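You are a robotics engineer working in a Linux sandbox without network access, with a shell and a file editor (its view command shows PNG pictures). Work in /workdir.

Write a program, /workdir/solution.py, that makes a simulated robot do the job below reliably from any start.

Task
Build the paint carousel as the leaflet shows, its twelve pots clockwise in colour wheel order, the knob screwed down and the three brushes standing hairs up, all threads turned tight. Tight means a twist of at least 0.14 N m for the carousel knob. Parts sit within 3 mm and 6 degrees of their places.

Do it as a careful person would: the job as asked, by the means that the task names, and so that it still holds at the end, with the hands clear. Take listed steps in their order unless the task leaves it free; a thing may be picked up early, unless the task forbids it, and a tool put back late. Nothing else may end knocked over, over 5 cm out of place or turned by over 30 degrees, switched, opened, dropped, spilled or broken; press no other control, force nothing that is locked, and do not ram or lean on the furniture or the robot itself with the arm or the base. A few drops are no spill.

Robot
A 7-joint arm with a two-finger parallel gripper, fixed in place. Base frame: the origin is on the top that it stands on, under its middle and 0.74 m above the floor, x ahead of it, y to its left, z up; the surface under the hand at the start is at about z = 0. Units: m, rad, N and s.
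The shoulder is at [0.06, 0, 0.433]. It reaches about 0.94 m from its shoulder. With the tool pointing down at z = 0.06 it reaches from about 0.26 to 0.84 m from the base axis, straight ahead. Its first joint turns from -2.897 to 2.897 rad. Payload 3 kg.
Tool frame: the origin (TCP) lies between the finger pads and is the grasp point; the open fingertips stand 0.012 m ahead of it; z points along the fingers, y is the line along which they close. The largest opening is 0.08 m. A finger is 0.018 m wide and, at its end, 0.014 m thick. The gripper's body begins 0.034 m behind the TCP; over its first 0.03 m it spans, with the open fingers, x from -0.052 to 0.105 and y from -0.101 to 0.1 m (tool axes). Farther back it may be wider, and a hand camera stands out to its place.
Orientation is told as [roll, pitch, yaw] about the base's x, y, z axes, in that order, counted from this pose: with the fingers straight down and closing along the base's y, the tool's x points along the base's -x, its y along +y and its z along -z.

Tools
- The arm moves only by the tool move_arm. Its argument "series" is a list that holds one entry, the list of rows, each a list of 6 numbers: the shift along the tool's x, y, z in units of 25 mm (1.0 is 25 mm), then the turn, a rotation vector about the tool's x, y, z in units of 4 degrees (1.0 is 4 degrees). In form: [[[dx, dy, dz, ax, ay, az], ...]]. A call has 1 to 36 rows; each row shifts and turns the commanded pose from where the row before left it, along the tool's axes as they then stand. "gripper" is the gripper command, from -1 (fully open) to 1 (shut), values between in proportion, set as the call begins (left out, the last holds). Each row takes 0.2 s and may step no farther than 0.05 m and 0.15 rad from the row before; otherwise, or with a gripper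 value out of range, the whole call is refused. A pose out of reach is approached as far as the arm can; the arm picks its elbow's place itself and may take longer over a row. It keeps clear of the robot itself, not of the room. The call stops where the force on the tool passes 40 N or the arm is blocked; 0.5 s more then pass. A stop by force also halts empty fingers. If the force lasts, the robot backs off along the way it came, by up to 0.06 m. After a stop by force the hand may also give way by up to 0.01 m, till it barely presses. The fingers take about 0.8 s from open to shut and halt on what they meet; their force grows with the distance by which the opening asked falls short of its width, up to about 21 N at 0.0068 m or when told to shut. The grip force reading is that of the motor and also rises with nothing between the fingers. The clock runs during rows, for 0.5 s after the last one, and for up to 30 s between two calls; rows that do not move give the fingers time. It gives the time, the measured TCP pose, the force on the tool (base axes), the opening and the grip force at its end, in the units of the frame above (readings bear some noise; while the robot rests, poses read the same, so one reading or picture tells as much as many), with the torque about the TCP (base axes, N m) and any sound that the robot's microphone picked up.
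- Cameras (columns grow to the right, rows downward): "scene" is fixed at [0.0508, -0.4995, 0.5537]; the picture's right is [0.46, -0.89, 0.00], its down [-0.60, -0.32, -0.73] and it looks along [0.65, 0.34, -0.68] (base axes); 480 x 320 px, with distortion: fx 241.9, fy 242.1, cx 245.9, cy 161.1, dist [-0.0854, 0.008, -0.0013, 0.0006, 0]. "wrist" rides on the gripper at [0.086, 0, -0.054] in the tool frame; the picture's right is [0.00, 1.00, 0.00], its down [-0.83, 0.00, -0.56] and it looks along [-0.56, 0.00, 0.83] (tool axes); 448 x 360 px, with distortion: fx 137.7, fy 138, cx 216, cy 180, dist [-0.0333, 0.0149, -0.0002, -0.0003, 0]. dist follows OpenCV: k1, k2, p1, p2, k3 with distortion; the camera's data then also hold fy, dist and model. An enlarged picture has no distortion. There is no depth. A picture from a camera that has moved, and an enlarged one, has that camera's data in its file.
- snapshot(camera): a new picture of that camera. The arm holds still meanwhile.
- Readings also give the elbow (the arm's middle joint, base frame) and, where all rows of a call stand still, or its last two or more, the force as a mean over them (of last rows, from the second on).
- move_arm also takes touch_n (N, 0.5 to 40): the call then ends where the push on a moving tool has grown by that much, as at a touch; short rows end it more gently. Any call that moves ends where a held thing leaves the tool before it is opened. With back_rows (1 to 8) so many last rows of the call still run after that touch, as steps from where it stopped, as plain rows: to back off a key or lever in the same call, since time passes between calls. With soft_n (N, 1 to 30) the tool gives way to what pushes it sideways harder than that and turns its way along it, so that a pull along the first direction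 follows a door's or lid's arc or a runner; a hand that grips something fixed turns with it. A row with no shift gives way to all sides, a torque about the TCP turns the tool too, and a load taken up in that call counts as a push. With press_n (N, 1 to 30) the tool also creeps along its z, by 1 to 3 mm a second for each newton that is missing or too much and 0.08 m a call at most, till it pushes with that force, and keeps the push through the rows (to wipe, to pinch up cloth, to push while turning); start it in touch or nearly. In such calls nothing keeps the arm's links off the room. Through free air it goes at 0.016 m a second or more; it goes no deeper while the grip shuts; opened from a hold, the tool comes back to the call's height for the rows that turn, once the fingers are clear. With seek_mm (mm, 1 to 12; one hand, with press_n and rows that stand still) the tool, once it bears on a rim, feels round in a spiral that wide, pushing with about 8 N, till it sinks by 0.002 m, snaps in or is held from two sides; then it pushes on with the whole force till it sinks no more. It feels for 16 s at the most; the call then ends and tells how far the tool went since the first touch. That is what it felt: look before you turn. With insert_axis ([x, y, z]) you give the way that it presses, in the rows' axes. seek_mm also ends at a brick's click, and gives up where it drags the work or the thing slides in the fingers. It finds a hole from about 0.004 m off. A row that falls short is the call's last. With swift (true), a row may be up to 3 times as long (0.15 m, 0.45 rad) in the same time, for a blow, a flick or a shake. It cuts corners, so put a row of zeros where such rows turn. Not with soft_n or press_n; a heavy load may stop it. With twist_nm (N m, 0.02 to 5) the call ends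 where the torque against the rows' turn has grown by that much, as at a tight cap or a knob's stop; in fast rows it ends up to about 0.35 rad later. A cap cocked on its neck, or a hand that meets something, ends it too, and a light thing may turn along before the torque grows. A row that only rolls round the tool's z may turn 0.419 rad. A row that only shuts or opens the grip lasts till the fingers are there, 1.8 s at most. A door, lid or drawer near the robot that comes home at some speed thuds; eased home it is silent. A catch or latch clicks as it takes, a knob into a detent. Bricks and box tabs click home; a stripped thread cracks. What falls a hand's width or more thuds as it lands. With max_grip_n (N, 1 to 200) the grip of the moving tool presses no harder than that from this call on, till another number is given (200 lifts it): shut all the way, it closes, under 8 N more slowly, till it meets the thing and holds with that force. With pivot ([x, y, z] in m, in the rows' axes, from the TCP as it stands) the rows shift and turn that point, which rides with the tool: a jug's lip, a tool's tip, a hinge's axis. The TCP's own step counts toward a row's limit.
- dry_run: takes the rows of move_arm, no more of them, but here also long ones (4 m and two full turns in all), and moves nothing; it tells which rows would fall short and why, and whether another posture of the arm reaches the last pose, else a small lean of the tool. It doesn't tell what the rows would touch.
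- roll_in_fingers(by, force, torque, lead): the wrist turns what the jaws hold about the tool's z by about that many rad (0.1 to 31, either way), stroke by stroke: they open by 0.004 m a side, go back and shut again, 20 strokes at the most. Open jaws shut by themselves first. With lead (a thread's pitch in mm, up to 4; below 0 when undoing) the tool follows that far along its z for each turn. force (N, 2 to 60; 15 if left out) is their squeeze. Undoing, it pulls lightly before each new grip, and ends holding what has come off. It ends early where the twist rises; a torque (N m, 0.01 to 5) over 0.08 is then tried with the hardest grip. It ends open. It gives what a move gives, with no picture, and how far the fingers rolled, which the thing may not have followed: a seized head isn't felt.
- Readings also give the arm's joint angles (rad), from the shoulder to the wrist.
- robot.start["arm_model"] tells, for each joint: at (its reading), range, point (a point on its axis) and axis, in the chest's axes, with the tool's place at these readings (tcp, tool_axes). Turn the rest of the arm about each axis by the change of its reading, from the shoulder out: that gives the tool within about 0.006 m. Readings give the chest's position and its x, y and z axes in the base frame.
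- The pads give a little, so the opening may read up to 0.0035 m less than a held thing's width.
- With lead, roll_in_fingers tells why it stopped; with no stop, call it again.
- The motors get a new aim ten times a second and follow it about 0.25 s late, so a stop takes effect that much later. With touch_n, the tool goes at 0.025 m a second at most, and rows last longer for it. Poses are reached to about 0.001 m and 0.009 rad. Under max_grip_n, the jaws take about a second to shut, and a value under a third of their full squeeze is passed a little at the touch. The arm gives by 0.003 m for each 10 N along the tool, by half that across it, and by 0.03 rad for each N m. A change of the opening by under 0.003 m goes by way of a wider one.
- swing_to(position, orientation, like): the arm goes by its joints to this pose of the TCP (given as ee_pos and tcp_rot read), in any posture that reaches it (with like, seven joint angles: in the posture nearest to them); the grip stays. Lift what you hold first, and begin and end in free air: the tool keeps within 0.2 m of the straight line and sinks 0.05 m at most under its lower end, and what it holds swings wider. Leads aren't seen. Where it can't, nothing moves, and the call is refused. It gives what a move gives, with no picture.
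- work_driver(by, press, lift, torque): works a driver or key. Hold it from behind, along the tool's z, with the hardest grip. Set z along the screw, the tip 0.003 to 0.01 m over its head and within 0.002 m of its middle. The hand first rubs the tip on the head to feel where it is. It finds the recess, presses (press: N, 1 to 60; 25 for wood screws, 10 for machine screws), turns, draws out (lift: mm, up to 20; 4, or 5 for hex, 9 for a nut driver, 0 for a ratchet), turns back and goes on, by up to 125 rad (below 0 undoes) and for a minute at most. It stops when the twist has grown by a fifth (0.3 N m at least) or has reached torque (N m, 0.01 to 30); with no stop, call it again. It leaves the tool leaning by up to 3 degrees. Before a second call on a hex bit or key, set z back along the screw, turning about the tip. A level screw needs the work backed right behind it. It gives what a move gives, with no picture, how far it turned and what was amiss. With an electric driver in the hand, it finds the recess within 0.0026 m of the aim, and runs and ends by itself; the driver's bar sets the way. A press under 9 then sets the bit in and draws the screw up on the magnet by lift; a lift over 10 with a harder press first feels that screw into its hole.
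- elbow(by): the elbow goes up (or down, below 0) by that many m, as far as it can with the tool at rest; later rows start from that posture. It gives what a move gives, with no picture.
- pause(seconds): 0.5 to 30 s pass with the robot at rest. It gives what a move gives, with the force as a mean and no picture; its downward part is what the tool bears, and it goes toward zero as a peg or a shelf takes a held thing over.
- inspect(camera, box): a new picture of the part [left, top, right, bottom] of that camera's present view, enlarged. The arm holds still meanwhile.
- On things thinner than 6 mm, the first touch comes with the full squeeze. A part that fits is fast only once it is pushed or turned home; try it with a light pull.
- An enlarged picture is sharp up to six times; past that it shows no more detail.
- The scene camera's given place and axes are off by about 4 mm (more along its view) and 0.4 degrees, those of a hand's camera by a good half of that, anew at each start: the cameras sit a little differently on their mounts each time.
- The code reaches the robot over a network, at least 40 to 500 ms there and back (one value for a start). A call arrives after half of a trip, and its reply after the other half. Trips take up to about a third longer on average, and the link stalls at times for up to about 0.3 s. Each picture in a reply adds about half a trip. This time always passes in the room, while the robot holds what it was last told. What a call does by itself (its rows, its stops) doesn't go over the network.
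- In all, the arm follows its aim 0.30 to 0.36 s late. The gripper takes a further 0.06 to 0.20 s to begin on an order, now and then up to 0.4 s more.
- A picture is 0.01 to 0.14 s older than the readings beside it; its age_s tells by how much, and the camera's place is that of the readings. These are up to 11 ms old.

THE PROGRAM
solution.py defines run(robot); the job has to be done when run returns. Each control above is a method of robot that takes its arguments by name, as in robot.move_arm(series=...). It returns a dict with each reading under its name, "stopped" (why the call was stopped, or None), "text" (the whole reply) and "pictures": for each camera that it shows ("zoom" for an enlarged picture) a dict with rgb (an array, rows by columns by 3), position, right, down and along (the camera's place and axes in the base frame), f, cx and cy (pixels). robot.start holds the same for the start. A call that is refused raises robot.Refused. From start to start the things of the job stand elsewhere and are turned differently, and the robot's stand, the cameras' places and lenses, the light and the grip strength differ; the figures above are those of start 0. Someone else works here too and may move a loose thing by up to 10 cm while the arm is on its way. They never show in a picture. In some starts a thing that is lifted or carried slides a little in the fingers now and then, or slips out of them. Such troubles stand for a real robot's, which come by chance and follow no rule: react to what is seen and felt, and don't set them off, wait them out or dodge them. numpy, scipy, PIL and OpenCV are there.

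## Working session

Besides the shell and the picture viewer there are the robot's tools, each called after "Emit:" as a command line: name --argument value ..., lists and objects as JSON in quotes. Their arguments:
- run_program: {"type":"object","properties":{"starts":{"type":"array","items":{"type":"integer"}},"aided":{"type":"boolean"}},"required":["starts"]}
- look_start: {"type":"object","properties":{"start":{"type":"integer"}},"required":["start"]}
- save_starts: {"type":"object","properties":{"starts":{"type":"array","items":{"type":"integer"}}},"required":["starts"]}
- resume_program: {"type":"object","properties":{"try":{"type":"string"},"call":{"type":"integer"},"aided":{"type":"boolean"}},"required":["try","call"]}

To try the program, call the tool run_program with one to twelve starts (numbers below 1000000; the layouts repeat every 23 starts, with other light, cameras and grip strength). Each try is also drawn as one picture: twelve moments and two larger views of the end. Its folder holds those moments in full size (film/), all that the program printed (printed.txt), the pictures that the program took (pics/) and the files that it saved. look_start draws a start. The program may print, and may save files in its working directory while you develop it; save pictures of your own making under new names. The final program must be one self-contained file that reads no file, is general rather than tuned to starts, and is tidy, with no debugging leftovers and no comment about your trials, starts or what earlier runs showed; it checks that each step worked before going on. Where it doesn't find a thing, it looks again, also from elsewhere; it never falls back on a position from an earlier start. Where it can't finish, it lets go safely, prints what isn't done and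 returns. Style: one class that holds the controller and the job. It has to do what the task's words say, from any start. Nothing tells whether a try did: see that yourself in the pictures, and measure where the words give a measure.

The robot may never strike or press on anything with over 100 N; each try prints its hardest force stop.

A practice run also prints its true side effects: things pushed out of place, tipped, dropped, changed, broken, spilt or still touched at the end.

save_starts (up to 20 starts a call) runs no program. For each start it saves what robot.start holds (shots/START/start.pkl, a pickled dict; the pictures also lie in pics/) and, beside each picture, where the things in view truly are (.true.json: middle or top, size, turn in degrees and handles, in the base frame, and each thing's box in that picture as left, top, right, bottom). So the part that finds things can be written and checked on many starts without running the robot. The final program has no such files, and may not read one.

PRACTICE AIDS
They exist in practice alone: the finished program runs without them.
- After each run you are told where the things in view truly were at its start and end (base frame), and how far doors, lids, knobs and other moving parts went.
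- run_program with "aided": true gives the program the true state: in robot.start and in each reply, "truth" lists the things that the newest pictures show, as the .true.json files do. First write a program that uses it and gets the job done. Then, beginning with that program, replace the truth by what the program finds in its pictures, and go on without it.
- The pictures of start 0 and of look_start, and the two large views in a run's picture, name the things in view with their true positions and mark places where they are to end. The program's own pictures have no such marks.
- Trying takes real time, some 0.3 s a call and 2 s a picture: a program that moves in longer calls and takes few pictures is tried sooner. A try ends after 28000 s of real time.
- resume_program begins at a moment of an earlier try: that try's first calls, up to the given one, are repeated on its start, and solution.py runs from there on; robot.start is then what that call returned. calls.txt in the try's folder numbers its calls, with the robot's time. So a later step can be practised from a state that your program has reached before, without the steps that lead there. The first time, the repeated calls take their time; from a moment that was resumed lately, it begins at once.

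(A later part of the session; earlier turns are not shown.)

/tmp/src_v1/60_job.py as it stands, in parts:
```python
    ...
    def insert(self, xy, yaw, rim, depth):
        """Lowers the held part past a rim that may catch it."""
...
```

```bash
cd /workdir; cat src/60_job.py; cat dev/tail.py; cat dev/opt.py; cat dev/ed.py dev/lg.sh dev/off.py
```

```text
    # ------------------------------------------------------------ handling parts

    def take(self, part, xy, z, leans):
        """Picks a part up with a grip that can leave it at the given place; False if there is none."""
        for attempt in range(5):
            plan = self.plan_move(part, xy, z, leans)
            if plan is None:
                return False
            self.set_jaws(self.jaw_opening(part))
            self.travel(plan.empty[-1])
            if attempt < 2 and self.follow_moves():
                continue
            radius, height = part.shape.face
            view = self.snap(np.r_[part.xy, part.z + height], radius + .022)
            self.hide_tall(view)
            found = self.locate(view, part, part.xy, part.z)
            if found is None:
                part.xy = None
                raise RuntimeError(f"the {part.name} is not where it was")
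            shift, part.xy = np.r_[found - plan.pose[:2], 0, 0, 0], found
            if self.pose_gaps((plan.pose + shift)[None], self.jaw_opening(part), skip=[part.name]).min() > .002:
                break
        else:
            raise RuntimeError(f"the {part.name} does not keep still")
        pose = plan.pose + shift
        self.settle(plan.empty[-1] + shift)
        for corner in [*plan.empty[-2::-1], plan.pose]:
            if not self.feel(corner + shift, .01):
                for way_back in plan.empty:
                    if way_back[2] >= self.tcp[2] - .003:
                        self.go(way_back + shift)
                raise RuntimeError(f"the hand touched something on its way to the {part.name}")
        self.settle(pose)
        self.set_jaws(0)
        if abs(self.opening + .0007 - 2 * part.shape.grip[0]) > .003:
            self.set_jaws(self.jaw_opening(part))
            for corner in plan.empty:
                self.go(corner + shift)
            raise RuntimeError(f"the jaws missed the {part.name}")
        offset = (self.tcp - np.r_[part.xy, part.z]) @ turn_z(self.pose[3]) * [1, 0, 1]
        if part.kind == "washer" and part.z > 0:
            self.peg = part.xy
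        self.held, self.hold, part.state = part, Record(offset=offset, lean=self.pose[4]), "held"
        self.learn_hold()
        self.follow(self.line(self.pose, pose + [0, 0, part.shape.free, 0, 0], .006))
        for corner in plan.full:
            self.go(corner + shift)
        return True

    def pose_for(self, xy, z, yaw):
        """The pose that has the held part upright with its underside at this place."""
        return np.r_[np.r_[xy, z] + turn_z(yaw) @ self.hold.offset, yaw, self.hold.lean]

    def underside(self):
        return self.tcp[2] - self.hold.offset[2]

    def bring(self, xy, z):
        """Carries the held part over a place; returns the plan for leaving it there."""
        part = self.held
        for _ in range(4):
            plan = self.plan_drop(part, self.hold, xy, z)
            if plan is None:
                raise RuntimeError(f"the hand has no room to set the {part.name} down")
            plan.z = plan.pose[2] - self.hold.offset[2]
            self.travel(plan.full[-1])
            if not self.measure_hold():
                break
        for corner in plan.full[-2::-1]:
            self.feel(corner)
        return plan

    def insert(self, xy, yaw, rim, depth):
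        """Lowers the held part past a rim that may catch it."""
        firm = self.held.kind in SEATS
        for attempt in range(5):
            aim = xy + .0012 * (attempt > 1 and not firm) * heading(yaw + attempt * 2.1)
            for z in (rim + .012, rim + .005):
                if not self.feel(self.pose_for(aim, z, yaw)) and self.underside() > rim + .014:
                    raise RuntimeError(f"something is in the way of the {self.held.name}")
            if self.measure_hold():
                continue
            self.feel(self.pose_for(aim, rim - depth - .001, yaw), .002)
            if self.underside() > rim - depth + .0012 and not self.measure_hold() and firm:
                self.seek()
            if self.underside() < rim - depth + .0012:
                return
        raise RuntimeError(f"the {self.held.name} does not go in")

    def lower(self, z, seated):
        """Lowers the held part straight down to a height; if it is to be seated there, till it bears."""
        def step_to(height):
            return self.pose + [0, 0, height - self.underside(), 0, 0]

        for _ in range(8):
            before = self.underside()
            if before < z + .005 or self.feel(step_to(z + .004 * seated), force=6.):
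                break
            if self.held.kind in SEATS and abs(self.underside() - POST.shoulder) < .005:
                self.seek()
            elif self.underside() > before - .001:
                break
        if self.underside() > z + .007:
            raise RuntimeError(f"the {self.held.name} is held up on its way down")
        if seated and self.underside() > z - .001:
            self.feel(step_to(z - .002), .0015, 3.)

    def release(self, plan, xy, z, state):
        part, self.held = self.held, None
        part.xy, part.z, part.state = np.array(xy), z, state
        shift = np.r_[self.tcp[:2] - plan.pose[:2], 0, 0, self.pose[4] - plan.pose[4]]
        self.set_jaws(self.jaw_opening(part))
        self.follow(self.line(self.pose, self.pose + [0, 0, .012 * (len(plan.empty) == 1), 0, 0], .006))
        for corner in plan.empty:
            self.go(corner + shift)

    def put_down(self, spots):
        """Stands the held part on the table at the first of these spots that the hand can use."""
        part = self.held
        xy = next((xy for xy in spots if self.plan_reach(part, self.hold, xy, 0, False)), None)
        if xy is None:
            raise RuntimeError(f"there is no room for the {part.name}")
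        plan = self.bring(xy, 0)
        self.lower(0, True)
        self.release(plan, xy, 0, "loose")

    def move_aside(self, part):
        """Carries a part to an open place on the table."""
        spots = self.free_spots(part, part.xy)
        if not any(self.take(part, xy, 0, UPRIGHT) for xy in spots[:3]):
            raise RuntimeError(f"the hand cannot get at the {part.name}")
        self.put_down(spots)

    def fetch(self, part, xy, z, leans=None):
        """Picks a part up for a place, by way of an open spot if it stands awkwardly."""
        leans = leans or part.shape.leans
        if not self.take(part, xy, z, leans):
            self.move_aside(part)
            if not self.take(part, xy, z, leans):
                raise RuntimeError(f"no grip on the {part.name} suits its place")

    # ------------------------------------------------------------ the job

    def survey(self):
        """Sweeps the camera over the table from high up."""
        def station(side):
            return np.r_[WAIST + .35 * heading(side), .5, side, .08]

        self.go(np.r_[self.tcp[:2], max(self.tcp[2], .42), self.pose[3:]])
        views = []
        for direction in (-1, 1):
            side = 0 if direction < 0 else .45
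            while abs(side) < 1.9:
                if not self.follow(self.arc(self.pose, station(side), .04)):
                    break
                for box in ([0, 0, 448, 360], [122, 0, 310, 151], [142, 118, 290, 237]):
                    views.append(self.make_view(self.robot.inspect(camera="wrist", box=box)["pictures"]["zoom"]))
                hsv = cv2.cvtColor(views[-3].rgb[60:225], cv2.COLOR_RGB2HSV)
                green = colour_match(hsv, ((105, 160), (.2, .55), (45, 200))) > .5
                if (green[:, 250:] if direction > 0 else green[:, :182]).mean() < .04:
                    break
                side += direction * .45
        return views

    def find_all(self, views):
        if not self.rack or all(brush.state == "loose" for brush in self.brushes):
            self.find_rack(views)
            if self.rack:
                for k, brush in enumerate(self.brushes):
                    brush.xy = self.rack.xy + (k - 1) * RACK.pitch * heading(self.rack.angle)
        large = [part for part in [self.foot, *self.loose()] if part.state == "loose" and part.shape.face[0] > .027]
        small = [part for part in self.loose() if part.shape.face[0] < .027]
        for part in large + small:
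            part.xy = None
        for group in (large, small):
            for name, (xy, _) in self.find_parts(views, group).items():
                self.parts[name].xy = self.sharpen(views, self.parts[name], xy)

    def get_bearings(self):
        """Maps the table, calibrates the camera, and maps it again with the calibrated camera."""
        views = self.survey()
        self.map_room(views)
        self.find_all(views)
        if self.foot.xy is None or self.parts["block"].xy is None:
            raise RuntimeError("the foot or the brush block was not found")
        self.calibrate()
        self.map_room(views)
        self.fit_leaflet(views)
        self.find_all(views)

    def make_room(self):
        """Moves away the parts that the turntable would land on or cover."""
        for _ in range(8):
            crowding = [part for part in self.loose() if part.kind != "turntable" and part.xy is not None
                        and np.linalg.norm(part.xy - self.foot.xy) < .14 + part.shape.face[0]]
            if not crowding:
                return
            self.move_aside(max(crowding, key=lambda part: part.shape.face[1]))
            self.measure_post()

    def thread_on(self, part):
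        """Slides the washer, turntable, sleeve or block down the post."""
        seat = SEATS[part.kind]
        if part.kind in ("washer", "turntable"):
            self.measure_post()
        if part.kind == "turntable":
            self.make_room()
        self.fetch(part, self.foot.xy, seat)
        plan = self.bring(self.foot.xy, seat)
        self.insert(self.foot.xy, plan.pose[3], POST.top, .006)
        self.lower(plan.z, plan.z < seat + .001)
        self.release(plan, self.foot.xy, seat, "mounted")

    def seat_pot(self, pot):
        if self.wheel_angle is None:
            self.read_wheel()
        number = list(WHEEL).index(pot.name)
        self.fetch(pot, self.pockets[number], POCKETS.floor)
        plan = self.bring(self.pockets[number], POCKETS.floor)
        self.insert(self.pockets[number], plan.pose[3], POCKETS.rim, .005)
        self.lower(POCKETS.floor, True)
        self.release(plan, self.pockets[number], POCKETS.floor, "mounted")
        if not self.read_wheel()[1][number]:
            raise RuntimeError(f"the {pot.name} pot is not in its pocket")

    def screw_knob(self, knob):
        self.fetch(knob, self.foot.xy, SEATS["knob"], (0,))
        plan = self.bring(self.foot.xy, SEATS["knob"])
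        self.insert(self.foot.xy, plan.pose[3], POST.top, .003)
        self.held, knob.state, knob.xy, knob.z = None, "mounted", self.foot.xy, SEATS["knob"]
        rolled = 0
        while rolled < 70:
            reading = self.read(self.robot.roll_in_fingers(by=18, force=15, torque=.19, lead=POST.lead_mm))
            rolled += max(reading["fingers rolled"], 3)
            if reading["stopped"]:
                break
        self.set_jaws(0)
        twists = []
        for _ in range(12):
            self.read(self.robot.move_arm(series=[[[0, 0, 0, 0, 0, .6], [0] * 6, [0] * 6]]))
            twists.append(self.reading["ft_torque"][2])
            if np.sum(np.array(twists) > POST.tight + .04) >= 2:
                break
        self.set_jaws(self.jaw_opening(knob))
        self.go(self.pose + [0, 0, .05, 0, 0])

    def stand_brush(self, brush):
        holes = self.read_block()
        taken = [other.xy for other in self.brushes if other.state == "mounted"]
        holes = [xy for xy in holes if all(np.linalg.norm(xy - other) > .015 for other in taken)]
        xy = max(holes, key=lambda xy: np.linalg.norm(xy - WAIST))
        self.fetch(brush, xy, BRUSH_HOLES.floor)
        plan = self.bring(xy, BRUSH_HOLES.floor)
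        self.insert(xy, plan.pose[3], BRUSH_HOLES.rim, .005)
        self.lower(BRUSH_HOLES.floor, True)
        self.release(plan, xy, BRUSH_HOLES.floor, "mounted")

    def step(self, part):
        steps = {"pot": self.seat_pot, "knob": self.screw_knob, "brush": self.stand_brush}
        steps.get(part.kind, self.thread_on)(part)

    def build(self):
        if not self.lens.any():
            self.get_bearings()
        for part in list(self.parts.values())[1:]:
            if part.state != "mounted":
                self.step(part)


def run(robot):
    CarouselBuilder(robot).build()


# ================================================================ DEV ONLY
import pickle, time, traceback, base64, sys, os, zlib
STATE = None
DEVOPT = {}
#STATE_HERE
np.set_printoptions(precision=4, suppress=True, linewidth=220)
LOG = open("log.txt", "w")
DEPTH = [0]


def log(*a):
    LOG.write("  " * DEPTH[0] + " ".join(str(x) for x in a) + "\n"); LOG.flush()


def short(x):
    if isinstance(x, Record):
        if hasattr(x, "name"): return x.name
        if hasattr(x, "rgb"): return "view"
        if hasattr(x, "pose"): return "plan(%s cost %.2f nfull %d nempty %d)" % (x.pose, x.cost, len(x.full), len(x.empty))
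        if hasattr(x, "offset"): return "hold(%s %.3f)" % (x.offset, x.lean)
        return "rec"
    if isinstance(x, (list, tuple)): return "[" + ",".join(short(y) for y in x[:8]) + "]"
    if isinstance(x, dict): return "{" + ",".join(k + ":" + short(v) for k, v in x.items()) + "}"
    if isinstance(x, np.ndarray): return str(x) if x.size < 14 and x.dtype != object else "arr%s" % (x.shape,)
    if isinstance(x, (float, np.floating)): return "%.4f" % x
    return str(x)


class Spy:
    def __init__(self, robot):
        self._r, self.n, self.start, self.Refused, self.truth = robot, DEVOPT.get("call", 0), robot.start, robot.Refused, {}
        self.keep(robot.start)

    def keep(self, r):
        t = r.get("truth")
        if t:
            for th in (t["things"] if isinstance(t, dict) else t):
                self.truth[th["name"]] = (self.n, th)

    def __getattr__(self, name):
        f = getattr(self._r, name)

        def call(**k):
            self.n += 1
            r = f(**k)
            self.keep(r)
            a = {q: v for q, v in k.items() if q != "series"}
            if name == "inspect": log("#%d inspect" % self.n, a["box"])
            else:
                log("#%d %s t=%.0f rows=%s" % (self.n, name, r["t"], len(k["series"][0]) if "series" in k else ""), short(a) if name != "swing_to" else "", r["ee_pos"], "F", r.get("mean force", r["ft_force"]), "T", r["ft_torque"], "w", r["gripper_width"], r["finger_force"],
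                    "STOP " + r["stopped"][:60] if r["stopped"] else "", {q: v for q, v in r.items() if q not in ("t", "ee_pos", "tcp_rot", "ft_force", "mean force", "ft_torque", "gripper_width", "finger_force", "joint angles", "elbow", "chest position", "chest axes", "stopped", "text", "pictures", "truth") and "joints allow" not in q} or "",
                    *[l for l in r["text"].split("\n") if "sound" in l or "heard" in l])
            return r
        return call


NAMES = {"foot": "carousel foot", "washer": "bronze washer", "turntable": "pot turntable", "sleeve": "spacer sleeve", "block": "brush block", "knob": "carousel knob"}
QUIET = set("within_reach plan_travel colour_share edge_score plan_drop sharpen set_post view_held forward inverse obstacles gaps hand_gaps pose_gaps arm_gaps load_points load make_view balance hide eye project chart on_table open_ground edges read follow line arc go feel settle set_jaws way_out plan_reach jaw_opening usual_hold pose_for underside loose hide_tall hide_part snap fit".split())


def wrapm(name, f):
    def g(self, *a, **k):
        if name in ("step",):
            d = {q: v for q, v in self.__dict__.items() if q not in ("robot", "reading", "views")}
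            pickle.dump(d, open("state_%04d.pkl" % self.robot.n, "wb"))
        log(">", name, *[short(x) for x in a], *["%s=%s" % (q, short(v)) for q, v in k.items()])
        DEPTH[0] += 1; t = time.process_time()
        try:
            r = f(self, *a, **k)
        except Exception as e:
            DEPTH[0] -= 1
            log("! %s %r" % (name, e)); raise
        DEPTH[0] -= 1
        t = time.process_time() - t
        extra = ""
        if name in ("measure_hold", "learn_hold"): extra = short(self.hold)
        if name == "measure_post": extra = short(self.foot.xy)
        if name == "calibrate": extra = short(self.lens)
        if name == "read_wheel": extra = "angle %.4f centre %s" % (self.wheel_angle, self.pockets.mean(0))
        part = a[1] if name == "locate" else self.foot if name == "measure_post" else self.held if name in ("measure_hold", "learn_hold") else None
        if part is not None:
            th = self.robot.truth.get(NAMES.get(part.name, part.name + " paint pot"))
            if th:
                extra += " TRUE@%d %s" % (th[0], {q: v for q, v in th[1].items() if q not in ("name", "box")})
                if name in ("measure_hold", "learn_hold"):
                    extra += " EST %s" % (self.tcp - self.axes @ tool_axes(0., self.hold.lean).T @ (self.hold.offset - [0, 0, part.shape.solids[-1][2] / 2]))
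        if r is not None or extra or t > 1.5: log("<", name, short(r) if r is not None else "", extra, "cpu %.1f" % t if t > 1.5 else "")
        return r
    return g


def devfit(self, views, outlines, place, guess, *a, **k):
    x, support = _fit(self, views, outlines, place, guess, *a, **k)
    who = sys._getframe(1).f_code.co_name
    log("fit", who, short(x), "support %.2f" % support)
    if len(views) == 1:
        turn, shift = place(x)
        im = np.clip(views[0].rgb, 0, 255).astype("uint8")
        im[views[0].clear == 0] //= 2
        im = cv2.resize(im, None, fx=1.5, fy=1.5, interpolation=cv2.INTER_CUBIC)
        for p in (self.project(views[0], outlines[0][0] @ turn.T + shift) + .5) * 1.5 - .5:
            if np.abs(p).max() < 3000: cv2.circle(im, tuple(int(round(v * 16)) for v in p), 16, (255, 0, 255), -1, cv2.LINE_AA, 4)
        cv2.putText(im, "%.2f" % support, (4, 40), 0, .6, (255, 255, 0), 1)
        fn = "f%04d_%s.jpg" % (self.robot.n, who)
        if support >= BEST.get(fn, -1):
            BEST[fn] = support
            cv2.imwrite(fn, im[..., ::-1])
    return x, support


BEST = {}
_fit = CarouselBuilder.fit
CarouselBuilder.fit = devfit
for _n, _f in list(vars(CarouselBuilder).items()):
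    if callable(_f) and not _n.startswith("_") and _n not in QUIET and not isinstance(_f, staticmethod):
        setattr(CarouselBuilder, _n, wrapm(_n, _f))


def run(robot):
    spy = Spy(robot)
    try:
        if STATE:
            c = CarouselBuilder.__new__(CarouselBuilder)
            c.__dict__.update(pickle.loads(zlib.decompress(base64.b64decode(STATE))))
            for p in c.parts.values(): p.shape = SHAPES[p.kind]
            c.robot = spy; c.read(spy.start)
        else:
            c = CarouselBuilder(spy)
        c.build()
    except Exception:
        log(traceback.format_exc()); print(traceback.format_exc()[-120:])
    log("cpu total %.0f" % time.process_time())
def exp(self):
    import json
    meta=[]
    for name,zc,dist in (("knob",.034,.105),("sleeve",.034,.105),("washer",.036,.125),("green",.036,.135),("block",.036,.15),("turntable",.04,.23),("brush 1",.06,.14),("brush 1",.13,.14),("brush 3",.1,.2)):
        p=self.parts[name]
        h=p.shape.solids[-1][2]
        if zc<.1 and name!="brush 3":
            try:
                self.look_down(p.xy,max(.17,h+.13)); self.snap(np.r_[p.xy,p.z+h],p.shape.face[0]+.012); meta.append((name,"top",self.robot.n))
            except RuntimeError as e: log(e)
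        yaws=bearing(p.xy)+np.arange(-1.7,3.3,.1); done=[]
        for lean in (-.85,-.7,-.5):
            cam=np.c_[p.xy-dist*heading(yaws),zc+0*yaws+(lean+.85)*.06]
            poses=np.c_[cam-tool_axes(yaws,lean)@CAMERA,yaws,lean+0*yaws]
            g=np.min([self.pose_gaps(poses+[0,0,dz,0,0],.08).min(1) for dz in (0,.03,.06,.1)],0)
            j,r=self.inverse(poses); ok=r&(g>.012)&(self.arm_gaps(j).min(1)>.02)
            for k in np.flatnonzero(ok):
                if len(done)<2 and all(abs(yaws[k]-y)>.7 for y in done):
                    try:
                        self.travel(poses[k]); self.read(self.robot.pause(seconds=.5))
                        self.snap(np.r_[p.xy,p.z+h/2 if p.kind!="brush" else zc-.005],max(p.shape.face[0],min(h/2,.03 if zc!=.1 else .08))+.008); meta.append((name,"side",self.robot.n)); done.append(yaws[k])
                    except RuntimeError as e: log(e)
    pickle.dump(meta,open("meta.pkl","wb"))
CarouselBuilder.build=exp
import glob
def rep(old,new,count=1):
    hits=[(p,open(p).read()) for p in sorted(glob.glob('/workdir/src/*.py'))]
    hits=[(p,s) for p,s in hits if old in s]
    assert len(hits)==1 and hits[0][1].count(old)==count,(len(hits),[h[1].count(old) for h in hits],old)
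    open(hits[0][0],'w').write(hits[0][1].replace(old,new))
def setdef(name,text):
    """replace a method (4-space indent) or function by name"""
    import re
    for p in sorted(glob.glob('/workdir/src/*.py')):
        s=open(p).read()
        m=re.search(r'^( *)(@staticmethod\n *)?def %s\(.*\n((\1 +.*)?\n)*'%name,s,re.M)
        if m:
            body=m.group(0); tail=body[len(body.rstrip('\n')):]
            open(p,'w').write(s[:m.start()]+(text.strip('\n')+tail if text else '')+s[m.end():]); return
    raise KeyError(name)
def after(name,text):
    import re
    for p in sorted(glob.glob('/workdir/src/*.py')):
        s=open(p).read()
        m=re.search(r'^( *)(@staticmethod\n *)?def %s\(.*\n((\1 +.*)?\n)*'%name,s,re.M)
        if m:
            e=m.start()+len(m.group(0).rstrip('\n'))
            open(p,'w').write(s[:e]+('\n\n' if m.group(1) else '\n\n\n')+text.strip('\n')+s[e:]); return
    raise KeyError(name)
#!/bin/sh
# lg.sh RUN [from-pattern] : condensed log
grep -v "inspect\|find_parts\|> travel\|> plan_move\|> locate\|> fetch\|> look_down\|< fetch\|< step\|< thread_on\|> refresh\|> measure_hold\|> learn_hold\|^  File\|^    [a-z~]" $(ls -d runs/$1* | sort | head -1)/log.txt | sed 's/^ *//; s/move_arm //; s/T \[[^]]*\] //; s/.size.: \[[^]]*\], //; s/stopped in row/row/; s/: the force on the tool changed.*/ touch/' | awk -v p="$2" 'p==""||index($0,p){f=1} f' | cut -c1-${3:-190}
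import sys,glob,json,pickle,numpy as np,cv2
sys.path.insert(0,'/workdir/dev')
import sol
from sol import *
from m import mont
from types import SimpleNamespace as NS
np.set_printoptions(precision=4,suppress=True,linewidth=200)
def pic(f):
    j=json.load(open(f[:-4]+'.json')); j['rgb']=cv2.imread(f)[...,::-1].copy(); return j
def fresh(s):
    st=pickle.load(open(f'/workdir/shots/{s}/start.pkl','rb')); return sol.CarouselBuilder(NS(start=st))
def state(f):
    c=CarouselBuilder.__new__(CarouselBuilder); c.__dict__.update(pickle.load(open(f,'rb')))
    for p in c.parts.values(): p.shape=SHAPES[p.kind]
    return c
def zooms(run): return sorted(glob.glob(sorted(glob.glob(f'/workdir/runs/{run}*'),key=len)[0]+'/pics/*zoom.png'),key=lambda f:int(f.split('/')[-1].split('_')[0]))
```

```bash
cd /workdir; ls runs; ls shots | head -40; cat dev/a2.py dev/q1.py dev/a3.py dev/a5.py dev/a7.py dev/a4.py dev/m.py
```

```text
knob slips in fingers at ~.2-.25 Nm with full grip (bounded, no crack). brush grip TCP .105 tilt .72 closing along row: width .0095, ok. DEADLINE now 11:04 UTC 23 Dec
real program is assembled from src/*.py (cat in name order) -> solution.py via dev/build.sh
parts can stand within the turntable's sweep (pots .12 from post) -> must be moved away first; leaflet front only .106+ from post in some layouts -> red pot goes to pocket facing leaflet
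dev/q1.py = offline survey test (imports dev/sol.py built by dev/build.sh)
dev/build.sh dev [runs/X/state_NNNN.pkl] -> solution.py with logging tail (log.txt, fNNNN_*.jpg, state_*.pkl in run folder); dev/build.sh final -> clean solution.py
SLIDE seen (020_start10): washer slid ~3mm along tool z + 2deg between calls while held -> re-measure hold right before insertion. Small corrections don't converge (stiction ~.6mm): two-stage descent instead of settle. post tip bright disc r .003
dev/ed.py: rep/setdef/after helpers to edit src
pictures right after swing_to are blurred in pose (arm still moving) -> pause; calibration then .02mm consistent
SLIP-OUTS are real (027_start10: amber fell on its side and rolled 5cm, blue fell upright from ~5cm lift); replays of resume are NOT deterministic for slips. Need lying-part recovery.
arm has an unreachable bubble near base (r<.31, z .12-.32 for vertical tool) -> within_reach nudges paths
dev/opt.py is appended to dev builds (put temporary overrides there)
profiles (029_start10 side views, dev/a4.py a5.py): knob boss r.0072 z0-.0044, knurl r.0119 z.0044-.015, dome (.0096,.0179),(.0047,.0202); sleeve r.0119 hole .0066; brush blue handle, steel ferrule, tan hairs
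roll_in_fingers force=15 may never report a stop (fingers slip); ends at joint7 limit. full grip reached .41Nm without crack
002_start1
004_start10
005_start10
006_start10
007_start9
008_start10
009_start10
010_start0
010_start1
010_start10
010_start11
010_start2
010_start3
010_start4
010_start5
010_start6
010_start7
010_start8
010_start9
011_start12
011_start13
011_start14
011_start15
011_start16
011_start17
011_start18
011_start19
011_start20
011_start21
011_start22
012_start10
013_start10
014_start10
015_start10
016_start10
017_start10
018_start0
019_start10
020_start10
021_start10
022_start10
023_start10
024_start0
024_start1
024_start10
025_start10
026_start10
027_start10
028_start10
029_start10
0
1
10
11
12
13
14
15
16
17
18
19
2
20
21
22
23
24
25
3
4
46
5
6
7
8
9
# offline: survey perception incl. sharpen on the saved surveys
import sys; sys.path.insert(0,'/workdir/dev')
from q1 import *
for s in range(int(sys.argv[1]),int(sys.argv[2])):
    st=pickle.load(open(f'/workdir/shots/{s}/start.pkl','rb')); c=sol.CarouselBuilder(NS(start=st))
    V=[c.make_view(und(p)) for az,ps in survey(s) for p in ps]
    if s==10: c.lens=np.array([.002,.0009,-.0058,.0053,-.003,0])
    c.map_room(V); c.find_all(V); T=truth(s)
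    err={n:(np.linalg.norm(p.xy-T[NM.get(n,n)][:2])*1e3 if p.xy is not None else 999) for n,p in c.parts.items() if NM.get(n,n) in T or p.xy is None}
    print(s,' '.join('%s:%.0f'%(n[:3],e) for n,e in err.items()))
import sys,time; sys.path.insert(0,'/workdir/dev')
from p0 import *
import sol
np.set_printoptions(precision=3,suppress=True,linewidth=200)
NM={'foot':'carousel foot','washer':'bronze washer','turntable':'pot turntable','sleeve':'spacer sleeve','block':'brush block','knob':'carousel knob'}
def setup(s):
    st=pickle.load(open(f'/workdir/shots/{s}/start.pkl','rb')); c=sol.CarouselBuilder(NS(start=st))
    V=[c.make_view(und(p)) for az,ps in survey(s) for p in ps]
    c.map_room(V); c.fit_leaflet(V); rk=c.find_rack(V); sc={}
    for names in (['foot','turntable','block'],list(sol.WHEEL)+['washer','sleeve','knob']):
        for n,(xy,q) in c.find_parts(V,[c.parts[n] for n in names]).items(): c.parts[n].xy=xy; sc[n]=q
    return c,V,rk,sc
if __name__=='__main__':
  ims=[]
  for s in range(int(sys.argv[1]),int(sys.argv[2])):
    t=time.time(); c,V,rk,sc=setup(s); T=truth(s)
    err={n:(np.linalg.norm(p.xy-T[NM.get(n,n)][:2])*1e3 if p.xy is not None else 999) for n,p in c.parts.items() if NM.get(n,n) in T or p.xy is None}
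    lo=sorted(sc,key=sc.get)[:3]
    print(s,'%.1fs'%(time.time()-t),'tab',c.table[:2,3]+c.table[2:,3],'leaf %.3f gap %.3f'%(c.leaflet.half,(c.leaflet.middle-c.parts['foot'].xy)@c.leaflet.back),'rack %.2f'%rk,'low',[(n,round(float(sc[n]),2)) for n in lo],'bad',{n:round(e) for n,e in err.items() if e>7})
    ch=c.chart(V,0.03,*c.bounds,0.003); im=np.clip(cv2.cvtColor(ch.hsv,cv2.COLOR_HSV2RGB),0,255).astype('uint8'); px=lambda xy:tuple(int(v) for v in (xy-c.bounds[0])/0.003)
    for n,p in c.parts.items():
        if p.xy is not None: cv2.circle(im,px(p.xy),int(p.shape.face[0]/0.003)+3,{'knob':(255,0,0),'sleeve':(0,255,255),'block':(255,0,255)}.get(n,(255,255,255)),1)
    L=c.leaflet; cv2.line(im,px(L.middle-L.along*L.half),px(L.middle+L.along*L.half),(255,0,0),1)
    cv2.line(im,px(c.rack.xy-.07*sol.heading(c.rack.angle)),px(c.rack.xy+.07*sol.heading(c.rack.angle)),(0,255,0),1)
    im[~c.on_table(ch.xy)]//=3
    ims.append(im[::-1].copy())
  mont(ims[:8],'/workdir/view/m.png',4); mont(ims[8:16] or ims,'/workdir/view/m1.png',4); mont(ims[16:] or ims,'/workdir/view/m2.png',4)
from off import *
def draw(c,V,cell=.004):
    ch=c.chart(V,0.0,(-.7,-1.2),(1.3,1.2),cell); im=np.clip(cv2.cvtColor(ch.hsv,cv2.COLOR_HSV2RGB),0,255).astype('uint8'); px=lambda xy:tuple(int(v) for v in (xy-np.array([-.7,-1.2]))/cell)
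    im[~ch.seen]=0
    for n,p in c.parts.items():
        if p.xy is not None: cv2.circle(im,px(p.xy),int(p.shape.face[0]/cell)+2,{'knob':(255,0,0),'sleeve':(0,255,255),'block':(255,0,255)}.get(n,(255,255,255)),1)
    L=c.leaflet; cv2.line(im,px(L.middle-L.along*L.half),px(L.middle+L.along*L.half),(255,0,0),1)
    for w in c.walls:
        p=w[:2]*w[3]; d=np.array([-w[1],w[0]])*2; cv2.line(im,px(p-d),px(p+d),(0,255,255),1)
    t=np.uint8(c.on_table(ch.xy)); im[(cv2.dilate(t,np.ones((3,3)))-t)>0]=(255,255,0)
    return im[::-1].copy()
def survey_views(c,run):
    Z=[pic(f) for f in zooms(run)]; n=0
    while n<len(Z) and Z[n]['position'][2]>.5: n+=1
    return [c.make_view(p) for p in Z[:n]]
if __name__=='__main__':
    ims=[]
    for run in sys.argv[1:]:
        c=fresh(int(run.split('start')[1])%23); V=survey_views(c,run); c.map_room(V); c.find_all(V); ims.append(draw(c,V))
    mont(ims,'/workdir/view/m.png',4,.8 if len(ims)>3 else 1)
from a4 import *
def fitprof(views,xy,z,make,p0,reaches=(.002,.001,.001,.0005,.0005),axis=None):
    x=np.r_[xy,p0]
    def pts(x,v):
        sh=make(x[2:]); o=np.r_[x[:2],z]; P,T=outline(sh,c.eye(v)[0]-o); return P+o,T
    for reach in reaches:
        E=[c.edges(v,*pts(x,v),max(2.,round(reach*v.f/np.linalg.norm(v.position-np.r_[x[:2],z])))) for v in views]
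        def res(y): return np.concatenate([((c.project(v,pts(y,v)[0])-e.pixels)*e.normals).sum(1)*e.weights for v,e in zip(views,E)]+[(y[2:]-p0)/.002])
        x=least_squares(res,x,loss='cauchy',x_scale=1e-3,diff_step=None,max_nfev=20,jac=lambda y:np.stack([(res(y+d)-res(y-d))/1e-4 for d in np.eye(len(y))*5e-5],1)).x
    ims=[]
    for v in views:
        im=cv2.resize(np.clip(v.rgb*1.2,0,255).astype('uint8'),None,fx=1.5,fy=1.5)
        for p in (c.project(v,pts(x,v)[0])+.5)*1.5-.5: cv2.circle(im,tuple(int(round(q*16)) for q in p),20,(255,0,255),-1,cv2.LINE_AA,4)
        ims.append(im)
    return x,ims
S=lambda prof,marks=():NS(profile=prof,marks=marks)
if __name__=='__main__':
    ims=[]
    x,i=fitprof(V[0:3],c.parts['knob'].xy,0,lambda p:S([(p[0],p[1]),(p[0],p[2]),(p[3],p[4]),(p[5],p[6])]),np.array([.012,.004,.015,.008,.0185,.004,.02])); print('knob',x*1e3); ims+=i
    x,i=fitprof(V[3:6],c.parts['sleeve'].xy,0,lambda p:S([(p[0],p[1]),(p[0],p[2])],[(p[3],.02)]),np.array([.012,.0,.02,.0065])); print('sleeve',x*1e3); ims+=i
    x,i=fitprof(V[6:9],c.parts['washer'].xy,.012,lambda p:S([(p[0],p[1]),(p[0],p[2])],[(p[3],.005)]),np.array([.026,.0,.005,.0062])); print('washer',x*1e3); ims+=i
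    x,i=fitprof(V[11:14],c.parts['block'].xy,0,lambda p:S([(p[0],p[1]),(p[0],p[2])],[(p[3],.04)]),np.array([.029,.0,.04,.0062])); print('block',x*1e3); ims+=i
    mont(ims,'/workdir/view/m.png',6,.47)
from a5 import *
import a5
S=lambda *pieces:shape(*pieces)
# brush: views 17..20 show brush 1
b=c.parts['brush 1']
x,i=fitprof(V[19:21],b.xy,.005,lambda p:S([(p[0],.09),(p[1],.129)],[(p[2],.129),(p[3],p[4])]),np.array([.005,.005,.005,.006,.15]),(.004,.003,.002,.001,.001,.0005)); print('brush top',x*1e3); ims=i
x,i=fitprof(V[17:19],x[:2],.005,lambda p:S([(p[0],.03),(p[1],.09)]),np.array([.005,.005]),(.002,.001,.001,.0005)); print('brush low',x*1e3); ims+=i
for v in V[19:20]:
    P=np.c_[np.tile(x[:2],(60,1)),np.arange(60)*.001+.1]; u=c.project(v,P); col=v.rgb[np.int32(u[:,1]).clip(0,359),np.int32(u[:,0])]
    print([(round(z,3),tuple(int(q) for q in k)) for z,k in zip(P[::3,2],col[::3])])
# pot: pictures of run 027
c2=state('/workdir/runs/026_start10/state_0268.pkl')
import re
L=open('/workdir/runs/027_start10/log.txt').read().split('\n'); Z=zooms('027_start10'); print(len(Z),Z[0],Z[-1])
mont(ims,'/workdir/view/m.png',4,.6)
from off import *
R='/workdir/runs/029_start10'
c=state('/workdir/runs/024_start10/state_0037.pkl'); c.opening=.08
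meta=pickle.load(open(R+'/meta.pkl','rb')); Z=zooms('029_start10')
Z=Z[-len(meta):]
V=[c.make_view(pic(f)) for f in Z]
if __name__=='__main__':
    print([(m[0],m[1]) for m in meta],len(Z))
    mont([np.clip(v.rgb*1.1,0,255).astype('uint8') for v in V],'/workdir/view/m.png',6,.66)
import sys,glob,numpy as np
from PIL import Image,ImageDraw
def mont(fs,out,cols=4,scale=1,gain=1):
    ims=[Image.open(f).convert('RGB') if isinstance(f,str) else Image.fromarray(f) for f in fs]
    w=int(max(i.width for i in ims)*scale);h=int(max(i.height for i in ims)*scale)
    M=Image.new('RGB',(w*min(cols,len(ims)),h*((len(ims)+cols-1)//cols)))
    for k,i in enumerate(ims):
        i=i.resize((int(i.width*scale),int(i.height*scale)),Image.LANCZOS)
        if gain!=1: i=Image.fromarray(np.clip(np.array(i)*float(gain),0,255).astype('uint8'))
        ImageDraw.Draw(i).text((3,3),fs[k].split('/')[-1] if isinstance(fs[k],str) else str(k),fill=(255,255,0))
        M.paste(i,(k%cols*w,k//cols*h))
    M.save(out)
if __name__=='__main__':
    cols=int(sys.argv[1]); scale=float(sys.argv[2])
    mont(sys.argv[3:],'/workdir/view/m.png',cols,scale)
```

View /workdir/start0/pics/000_scene.png

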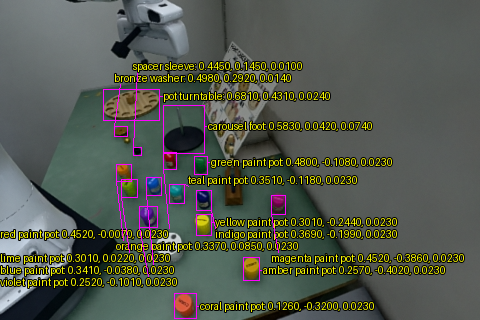

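```bash
cd /workdir; wc -l src/*.py solution.py dev/opt.py; grep -c "def " src/60_job.py; grep -n "MAX_TRIES\|def measure_part\|sought" src/*.py | head; python -c "
import sys; sys.path.insert(0,'dev'); import sol; print('ok')"; cat dev/p0.py; sed -n 1,12p dev/data.py
```

```text
    89 src/10_head.py
   183 src/20_geometry.py
    31 src/25_class.py
   107 src/27_arm.py
   188 src/30_sight.py
   415 src/40_measure.py
   145 src/45_search.py
   294 src/50_move.py
   294 src/60_job.py
  1886 solution.py
     0 dev/opt.py
  3632 total
25
src/10_head.py:89:MAX_TRIES = 12
src/25_class.py:22:                                      handled=False, sought=False, tries=0)
src/40_measure.py:281:    def measure_part(self, part):
src/60_job.py:245:            part.sought = True
src/60_job.py:247:            part.sought = False
src/60_job.py:275:        while self.undone() and self.undone()[0].tries < MAX_TRIES and setbacks < MAX_TRIES:
src/60_job.py:282:                self.step(next((part for part in undone if part.state == "lost" and not part.sought), undone[0]))
ok
import sys; sys.path.insert(0,'/workdir/dev')
from data import *; from m import mont
import cv2
from types import SimpleNamespace as NS
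def und(p):
    p=dict(p)
    if 'dist' in p:
        K=np.array([[p['f'],0,p['cx']],[0,p['fy'],p['cy']],[0,0,1]]); K2=K.copy(); K2[1,1]=p['f']
        p['rgb']=cv2.undistort(p['rgb'],K,np.array(p['dist'],float),None,K2); p['wide']=True; del p['dist']
    return p
def warp(p,z,x0,y0,W,H,res):
    M=np.array([p['right'],p['down'],p['along']]); K=np.array([[p['f'],0,p['cx']],[0,p['f'],p['cy']],[0,0,1]])
    Hm=K@M@np.c_[[res,0,0],[0,res,0],np.array([x0,y0,z])-p['position']]
    im=cv2.warpPerspective(p['rgb'],Hm,(W,H),flags=cv2.INTER_LINEAR|cv2.WARP_INVERSE_MAP)
    return im
if __name__=='__main__':
    ims=[]
    for s in (0,2,4,6,9,11,12,13,15,19,20,22):
        S=survey(s); res=0.001; out=np.zeros((600,500,3),'uint8'); best=np.full((600,500),9.)
        X,Y=np.meshgrid(-0.25+res*np.arange(500),-0.3+res*np.arange(600))
        for az,ps in S:
            p=ps[1]; im=warp(p,0.1,-0.25,-0.3,500,600,res); c=abs((np.arctan2(Y,X-0.06)-az+np.pi)%(2*np.pi)-np.pi); m=(im.sum(2)>0)&(c<best); out[m]=im[m]; best[m]=c[m]
        out=np.clip(out*1.6,0,255).astype('uint8')
        cv2.rectangle(out,(int((-0.19+.25)/res),int((-0.125+.3)/res)),(int((0.145+.25)/res),int((0.215+.3)/res)),(255,0,0),1)
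        ims.append(out[::-1].copy())
    mont(ims,'/workdir/view/m.png',6,0.62)
import pickle,glob,json,numpy as np
def survey(s): return pickle.load(open(glob.glob(f'/workdir/runs/01[01]_start{s}/survey.pkl')[0],'rb'))
def truth(s):
    T={}
    for k in range(s%23,70,23):
        for f in glob.glob(f'/workdir/shots/{k}/pics/*.true.json'):
            for t in json.load(open(f))['things']: T[t['name'].replace(' paint pot','')]=np.array(t['centre'])
    return T
POTS='red coral orange amber yellow lime green teal blue indigo violet magenta'.split()
```

Emit:
run_program --starts '[10,0,2]' --aided true

```text
start 10: the program ran to its end; ended at 1946 s after 1196 calls; force stops 0; side effects: none; picture: runs/030_start10/film.png
truly, at the start (base frame, m): carousel foot middle [0.383, 0.489, 0.074], turned -12.0 degrees; bronze washer middle [0.237, 0.478, 0.014], turned -71.0 degrees; pot turntable middle [0.3, 0.784, 0.024], turned 20.0 degrees; red paint pot middle [0.21, 0.104, 0.023], turned -41.0 degrees; coral paint pot middle [0.321, -0.018, 0.023], turned -153.0 degrees; orange paint pot middle [0.149, 0.442, 0.023], turned -104.0 degrees; amber paint pot middle [0.62, 0.105, 0.023], turned -163.0 degrees; yellow paint pot middle [0.534, -0.052, 0.023], turned 116.0 degrees; lime paint pot middle [0.341, 0.074, 0.023], turned 94.0 degrees; green paint pot middle [0.354, 0.283, 0.023], turned -97.0 degrees; teal paint pot middle [0.404, 0.014, 0.023], turned 177.0 degrees; blue paint pot middle [0.542, 0.123, 0.023], turned -114.0 degrees; indigo paint pot middle [0.446, -0.048, 0.023], turned -98.0 degrees; violet paint pot middle [0.108, 0.382, 0.023], turned -138.0 degrees; magenta paint pot middle [0.428, 0.246, 0.023], turned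 82.0 degrees; spacer sleeve middle [0.066, 0.502, 0.01], turned -168.0 degrees
truly, at the end (base frame, m): pot turntable middle [0.382, 0.488, 0.051], turned -141.0 degrees; red paint pot middle [0.482, 0.504, 0.054], turned 165.0 degrees; coral paint pot middle [0.475, 0.452, 0.054], turned 100.0 degrees; orange paint pot middle [0.445, 0.411, 0.054], turned 96.0 degrees; amber paint pot middle [0.4, 0.39, 0.054], turned -142.0 degrees; yellow paint pot middle [0.348, 0.395, 0.054], turned 148.0 degrees; lime paint pot middle [0.306, 0.425, 0.054], turned 97.0 degrees; green paint pot middle [0.284, 0.471, 0.054], turned -79.0 degrees; teal paint pot middle [0.289, 0.524, 0.054], turned 123.0 degrees; blue paint pot middle [0.319, 0.564, 0.054], turned -72.0 degrees; indigo paint pot middle [0.366, 0.586, 0.054], turned 2.0 degrees; violet paint pot middle [0.417, 0.581, 0.054], turned -67.0 degrees; magenta paint pot middle [0.46, 0.551, 0.054], turned -102.0 degrees; brush block middle [0.383, 0.489, 0.115], turned 98.0 degrees; carousel knob middle [0.383, 0.489, 0.146], turned -25.0 degrees; leaflet middle [0.592, 0.42, 0.133], turned -90.0 degrees
Setback: the turntable is held up on its way down
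Setback: the violet slipped out of the fingers
Setback: the violet slipped out of the fingers
Setback: the violet slipped out of the fingers
Not done: knob, brush 1, brush 2, brush 3.

start 0: the program ran to its end; ended at 1660 s after 989 calls; force stops 0; side effects: none; picture: runs/030_start0/film.png
truly, at the start (base frame, m): carousel foot middle [0.583, 0.042, 0.074], turned 143.0 degrees; bronze washer middle [0.498, 0.292, 0.014], turned -122.0 degrees; pot turntable middle [0.681, 0.431, 0.024], turned 63.0 degrees; red paint pot middle [0.452, -0.007, 0.023], turned -112.0 degrees; coral paint pot middle [0.126, -0.32, 0.023], turned 92.0 degrees; orange paint pot middle [0.337, 0.085, 0.023], turned -108.0 degrees; amber paint pot middle [0.257, -0.402, 0.023], turned 137.0 degrees; yellow paint pot middle [0.301, -0.244, 0.023], turned 110.0 degrees; lime paint pot middle [0.301, 0.022, 0.023], turned -151.0 degrees; green paint pot middle [0.48, -0.108, 0.023], turned 104.0 degrees; teal paint pot middle [0.351, -0.118, 0.023], turned -89.0 degrees; blue paint pot middle [0.341, -0.038, 0.023], turned 6.0 degrees; indigo paint pot middle [0.369, -0.199, 0.023], turned -98.0 degrees; violet paint pot middle [0.252, -0.101, 0.023], turned 42.0 degrees; magenta paint pot middle [0.452, -0.386, 0.023], turned -83.0 degrees; spacer sleeve middle [0.445, 0.145, 0.01], turned 120.0 degrees
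truly, at the end (base frame, m): pot turntable middle [0.583, 0.042, 0.051], turned 138.0 degrees; red paint pot middle [0.657, -0.024, 0.054], turned -130.0 degrees; coral paint pot middle [0.613, -0.053, 0.054], turned 174.0 degrees; orange paint pot middle [0.562, -0.055, 0.054], turned -105.0 degrees; amber paint pot middle [0.516, -0.032, 0.054], turned 178.0 degrees; yellow paint pot middle [0.488, 0.01, 0.054], turned -163.0 degrees; lime paint pot middle [0.485, 0.062, 0.054], turned -162.0 degrees; green paint pot middle [0.508, 0.109, 0.054], turned 133.0 degrees; teal paint pot middle [0.551, 0.137, 0.054], turned -81.0 degrees; blue paint pot middle [0.604, 0.141, 0.054], turned 14.0 degrees; indigo paint pot middle [0.649, 0.117, 0.054], turned -59.0 degrees; violet paint pot middle [0.678, 0.073, 0.054], turned 72.0 degrees; magenta paint pot middle [0.68, 0.021, 0.054], turned -76.0 degrees; brush block middle [0.582, 0.042, 0.115], turned -176.0 degrees; stencil brush middle [0.507, -0.212, 0.08], turned -149.0 degrees; stencil brush middle [0.466, -0.237, 0.08], turned -149.0 degrees
Not done: knob, brush 1, brush 2, brush 3.

start 2: the program ran to its end; ended at 333 s after 248 calls; force stops 0; side effects: none; picture: runs/030_start2/film.png
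truly, at the start (base frame, m): carousel foot middle [0.4, 0.297, 0.074], turned -107.0 degrees; bronze washer middle [0.196, 0.144, 0.014], turned -11.0 degrees; pot turntable middle [-0.092, 0.32, 0.024], turned 11.0 degrees; red paint pot middle [0.544, 0.561, 0.023], turned 26.0 degrees; coral paint pot middle [0.71, 0.367, 0.023], turned -25.0 degrees; orange paint pot middle [0.619, 0.375, 0.023], turned 82.0 degrees; amber paint pot middle [0.422, 0.442, 0.023], turned 84.0 degrees; yellow paint pot middle [0.385, 0.075, 0.023], turned -65.0 degrees; lime paint pot middle [0.492, 0.165, 0.023], turned 34.0 degrees; green paint pot middle [0.798, 0.355, 0.023], turned -35.0 degrees; teal paint pot middle [0.618, 0.095, 0.023], turned 9.0 degrees; blue paint pot middle [0.358, 0.141, 0.023], turned -145.0 degrees; indigo paint pot middle [0.62, 0.608, 0.023], turned 78.0 degrees; violet paint pot middle [0.783, 0.263, 0.023], turned 57.0 degrees; magenta paint pot middle [0.557, 0.295, 0.023], turned -69.0 degrees; spacer sleeve middle [0.253, 0.403, 0.01], turned 39.0 degrees
truly, at the end (base frame, m): carousel foot middle [0.4, 0.297, 0.074], turned -107.0 degrees; pot turntable middle [0.4, 0.298, 0.051], turned -56.0 degrees; red paint pot middle [0.544, 0.561, 0.023], turned 26.0 degrees; coral paint pot middle [0.71, 0.367, 0.023], turned -25.0 degrees; orange paint pot middle [0.619, 0.375, 0.023], turned 82.0 degrees; amber paint pot middle [0.662, 0.222, 0.023], turned 53.0 degrees; yellow paint pot middle [0.385, 0.075, 0.023], turned -65.0 degrees; lime paint pot middle [0.492, 0.165, 0.023], turned 34.0 degrees; green paint pot middle [0.798, 0.355, 0.023], turned -35.0 degrees; teal paint pot middle [0.618, 0.095, 0.023], turned 9.0 degrees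; blue paint pot middle [0.358, 0.141, 0.023], turned -145.0 degrees; indigo paint pot middle [0.62, 0.608, 0.023], turned 78.0 degrees; violet paint pot middle [0.783, 0.263, 0.023], turned 57.0 degrees; magenta paint pot middle [0.76, 0.121, 0.023], turned -90.0 degrees; spacer sleeve middle [0.253, 0.403, 0.01], turned 39.0 degrees; brush block middle [0.175, 0.31, 0.02], turned 163.0 degrees
Setback: the hand cannot get at the red
Setback: the hand cannot get at the red
Setback: the hand cannot get at the red
Setback: the hand cannot get at the red
Setback: the hand cannot get at the red
Setback: the hand cannot get at the red
Setback: the hand cannot get at the red
Setback: the hand cannot get at the red
Setback: the hand cannot get at the red
Setback: the hand cannot get at the red
Setback: the hand cannot get at the red
Setback: the hand cannot get at the red
Not done: red, coral, orange, amber, yellow, lime, green, teal, blue, indigo, violet, magenta, sleeve, block, knob, brush 1, brush 2, brush 3.
```

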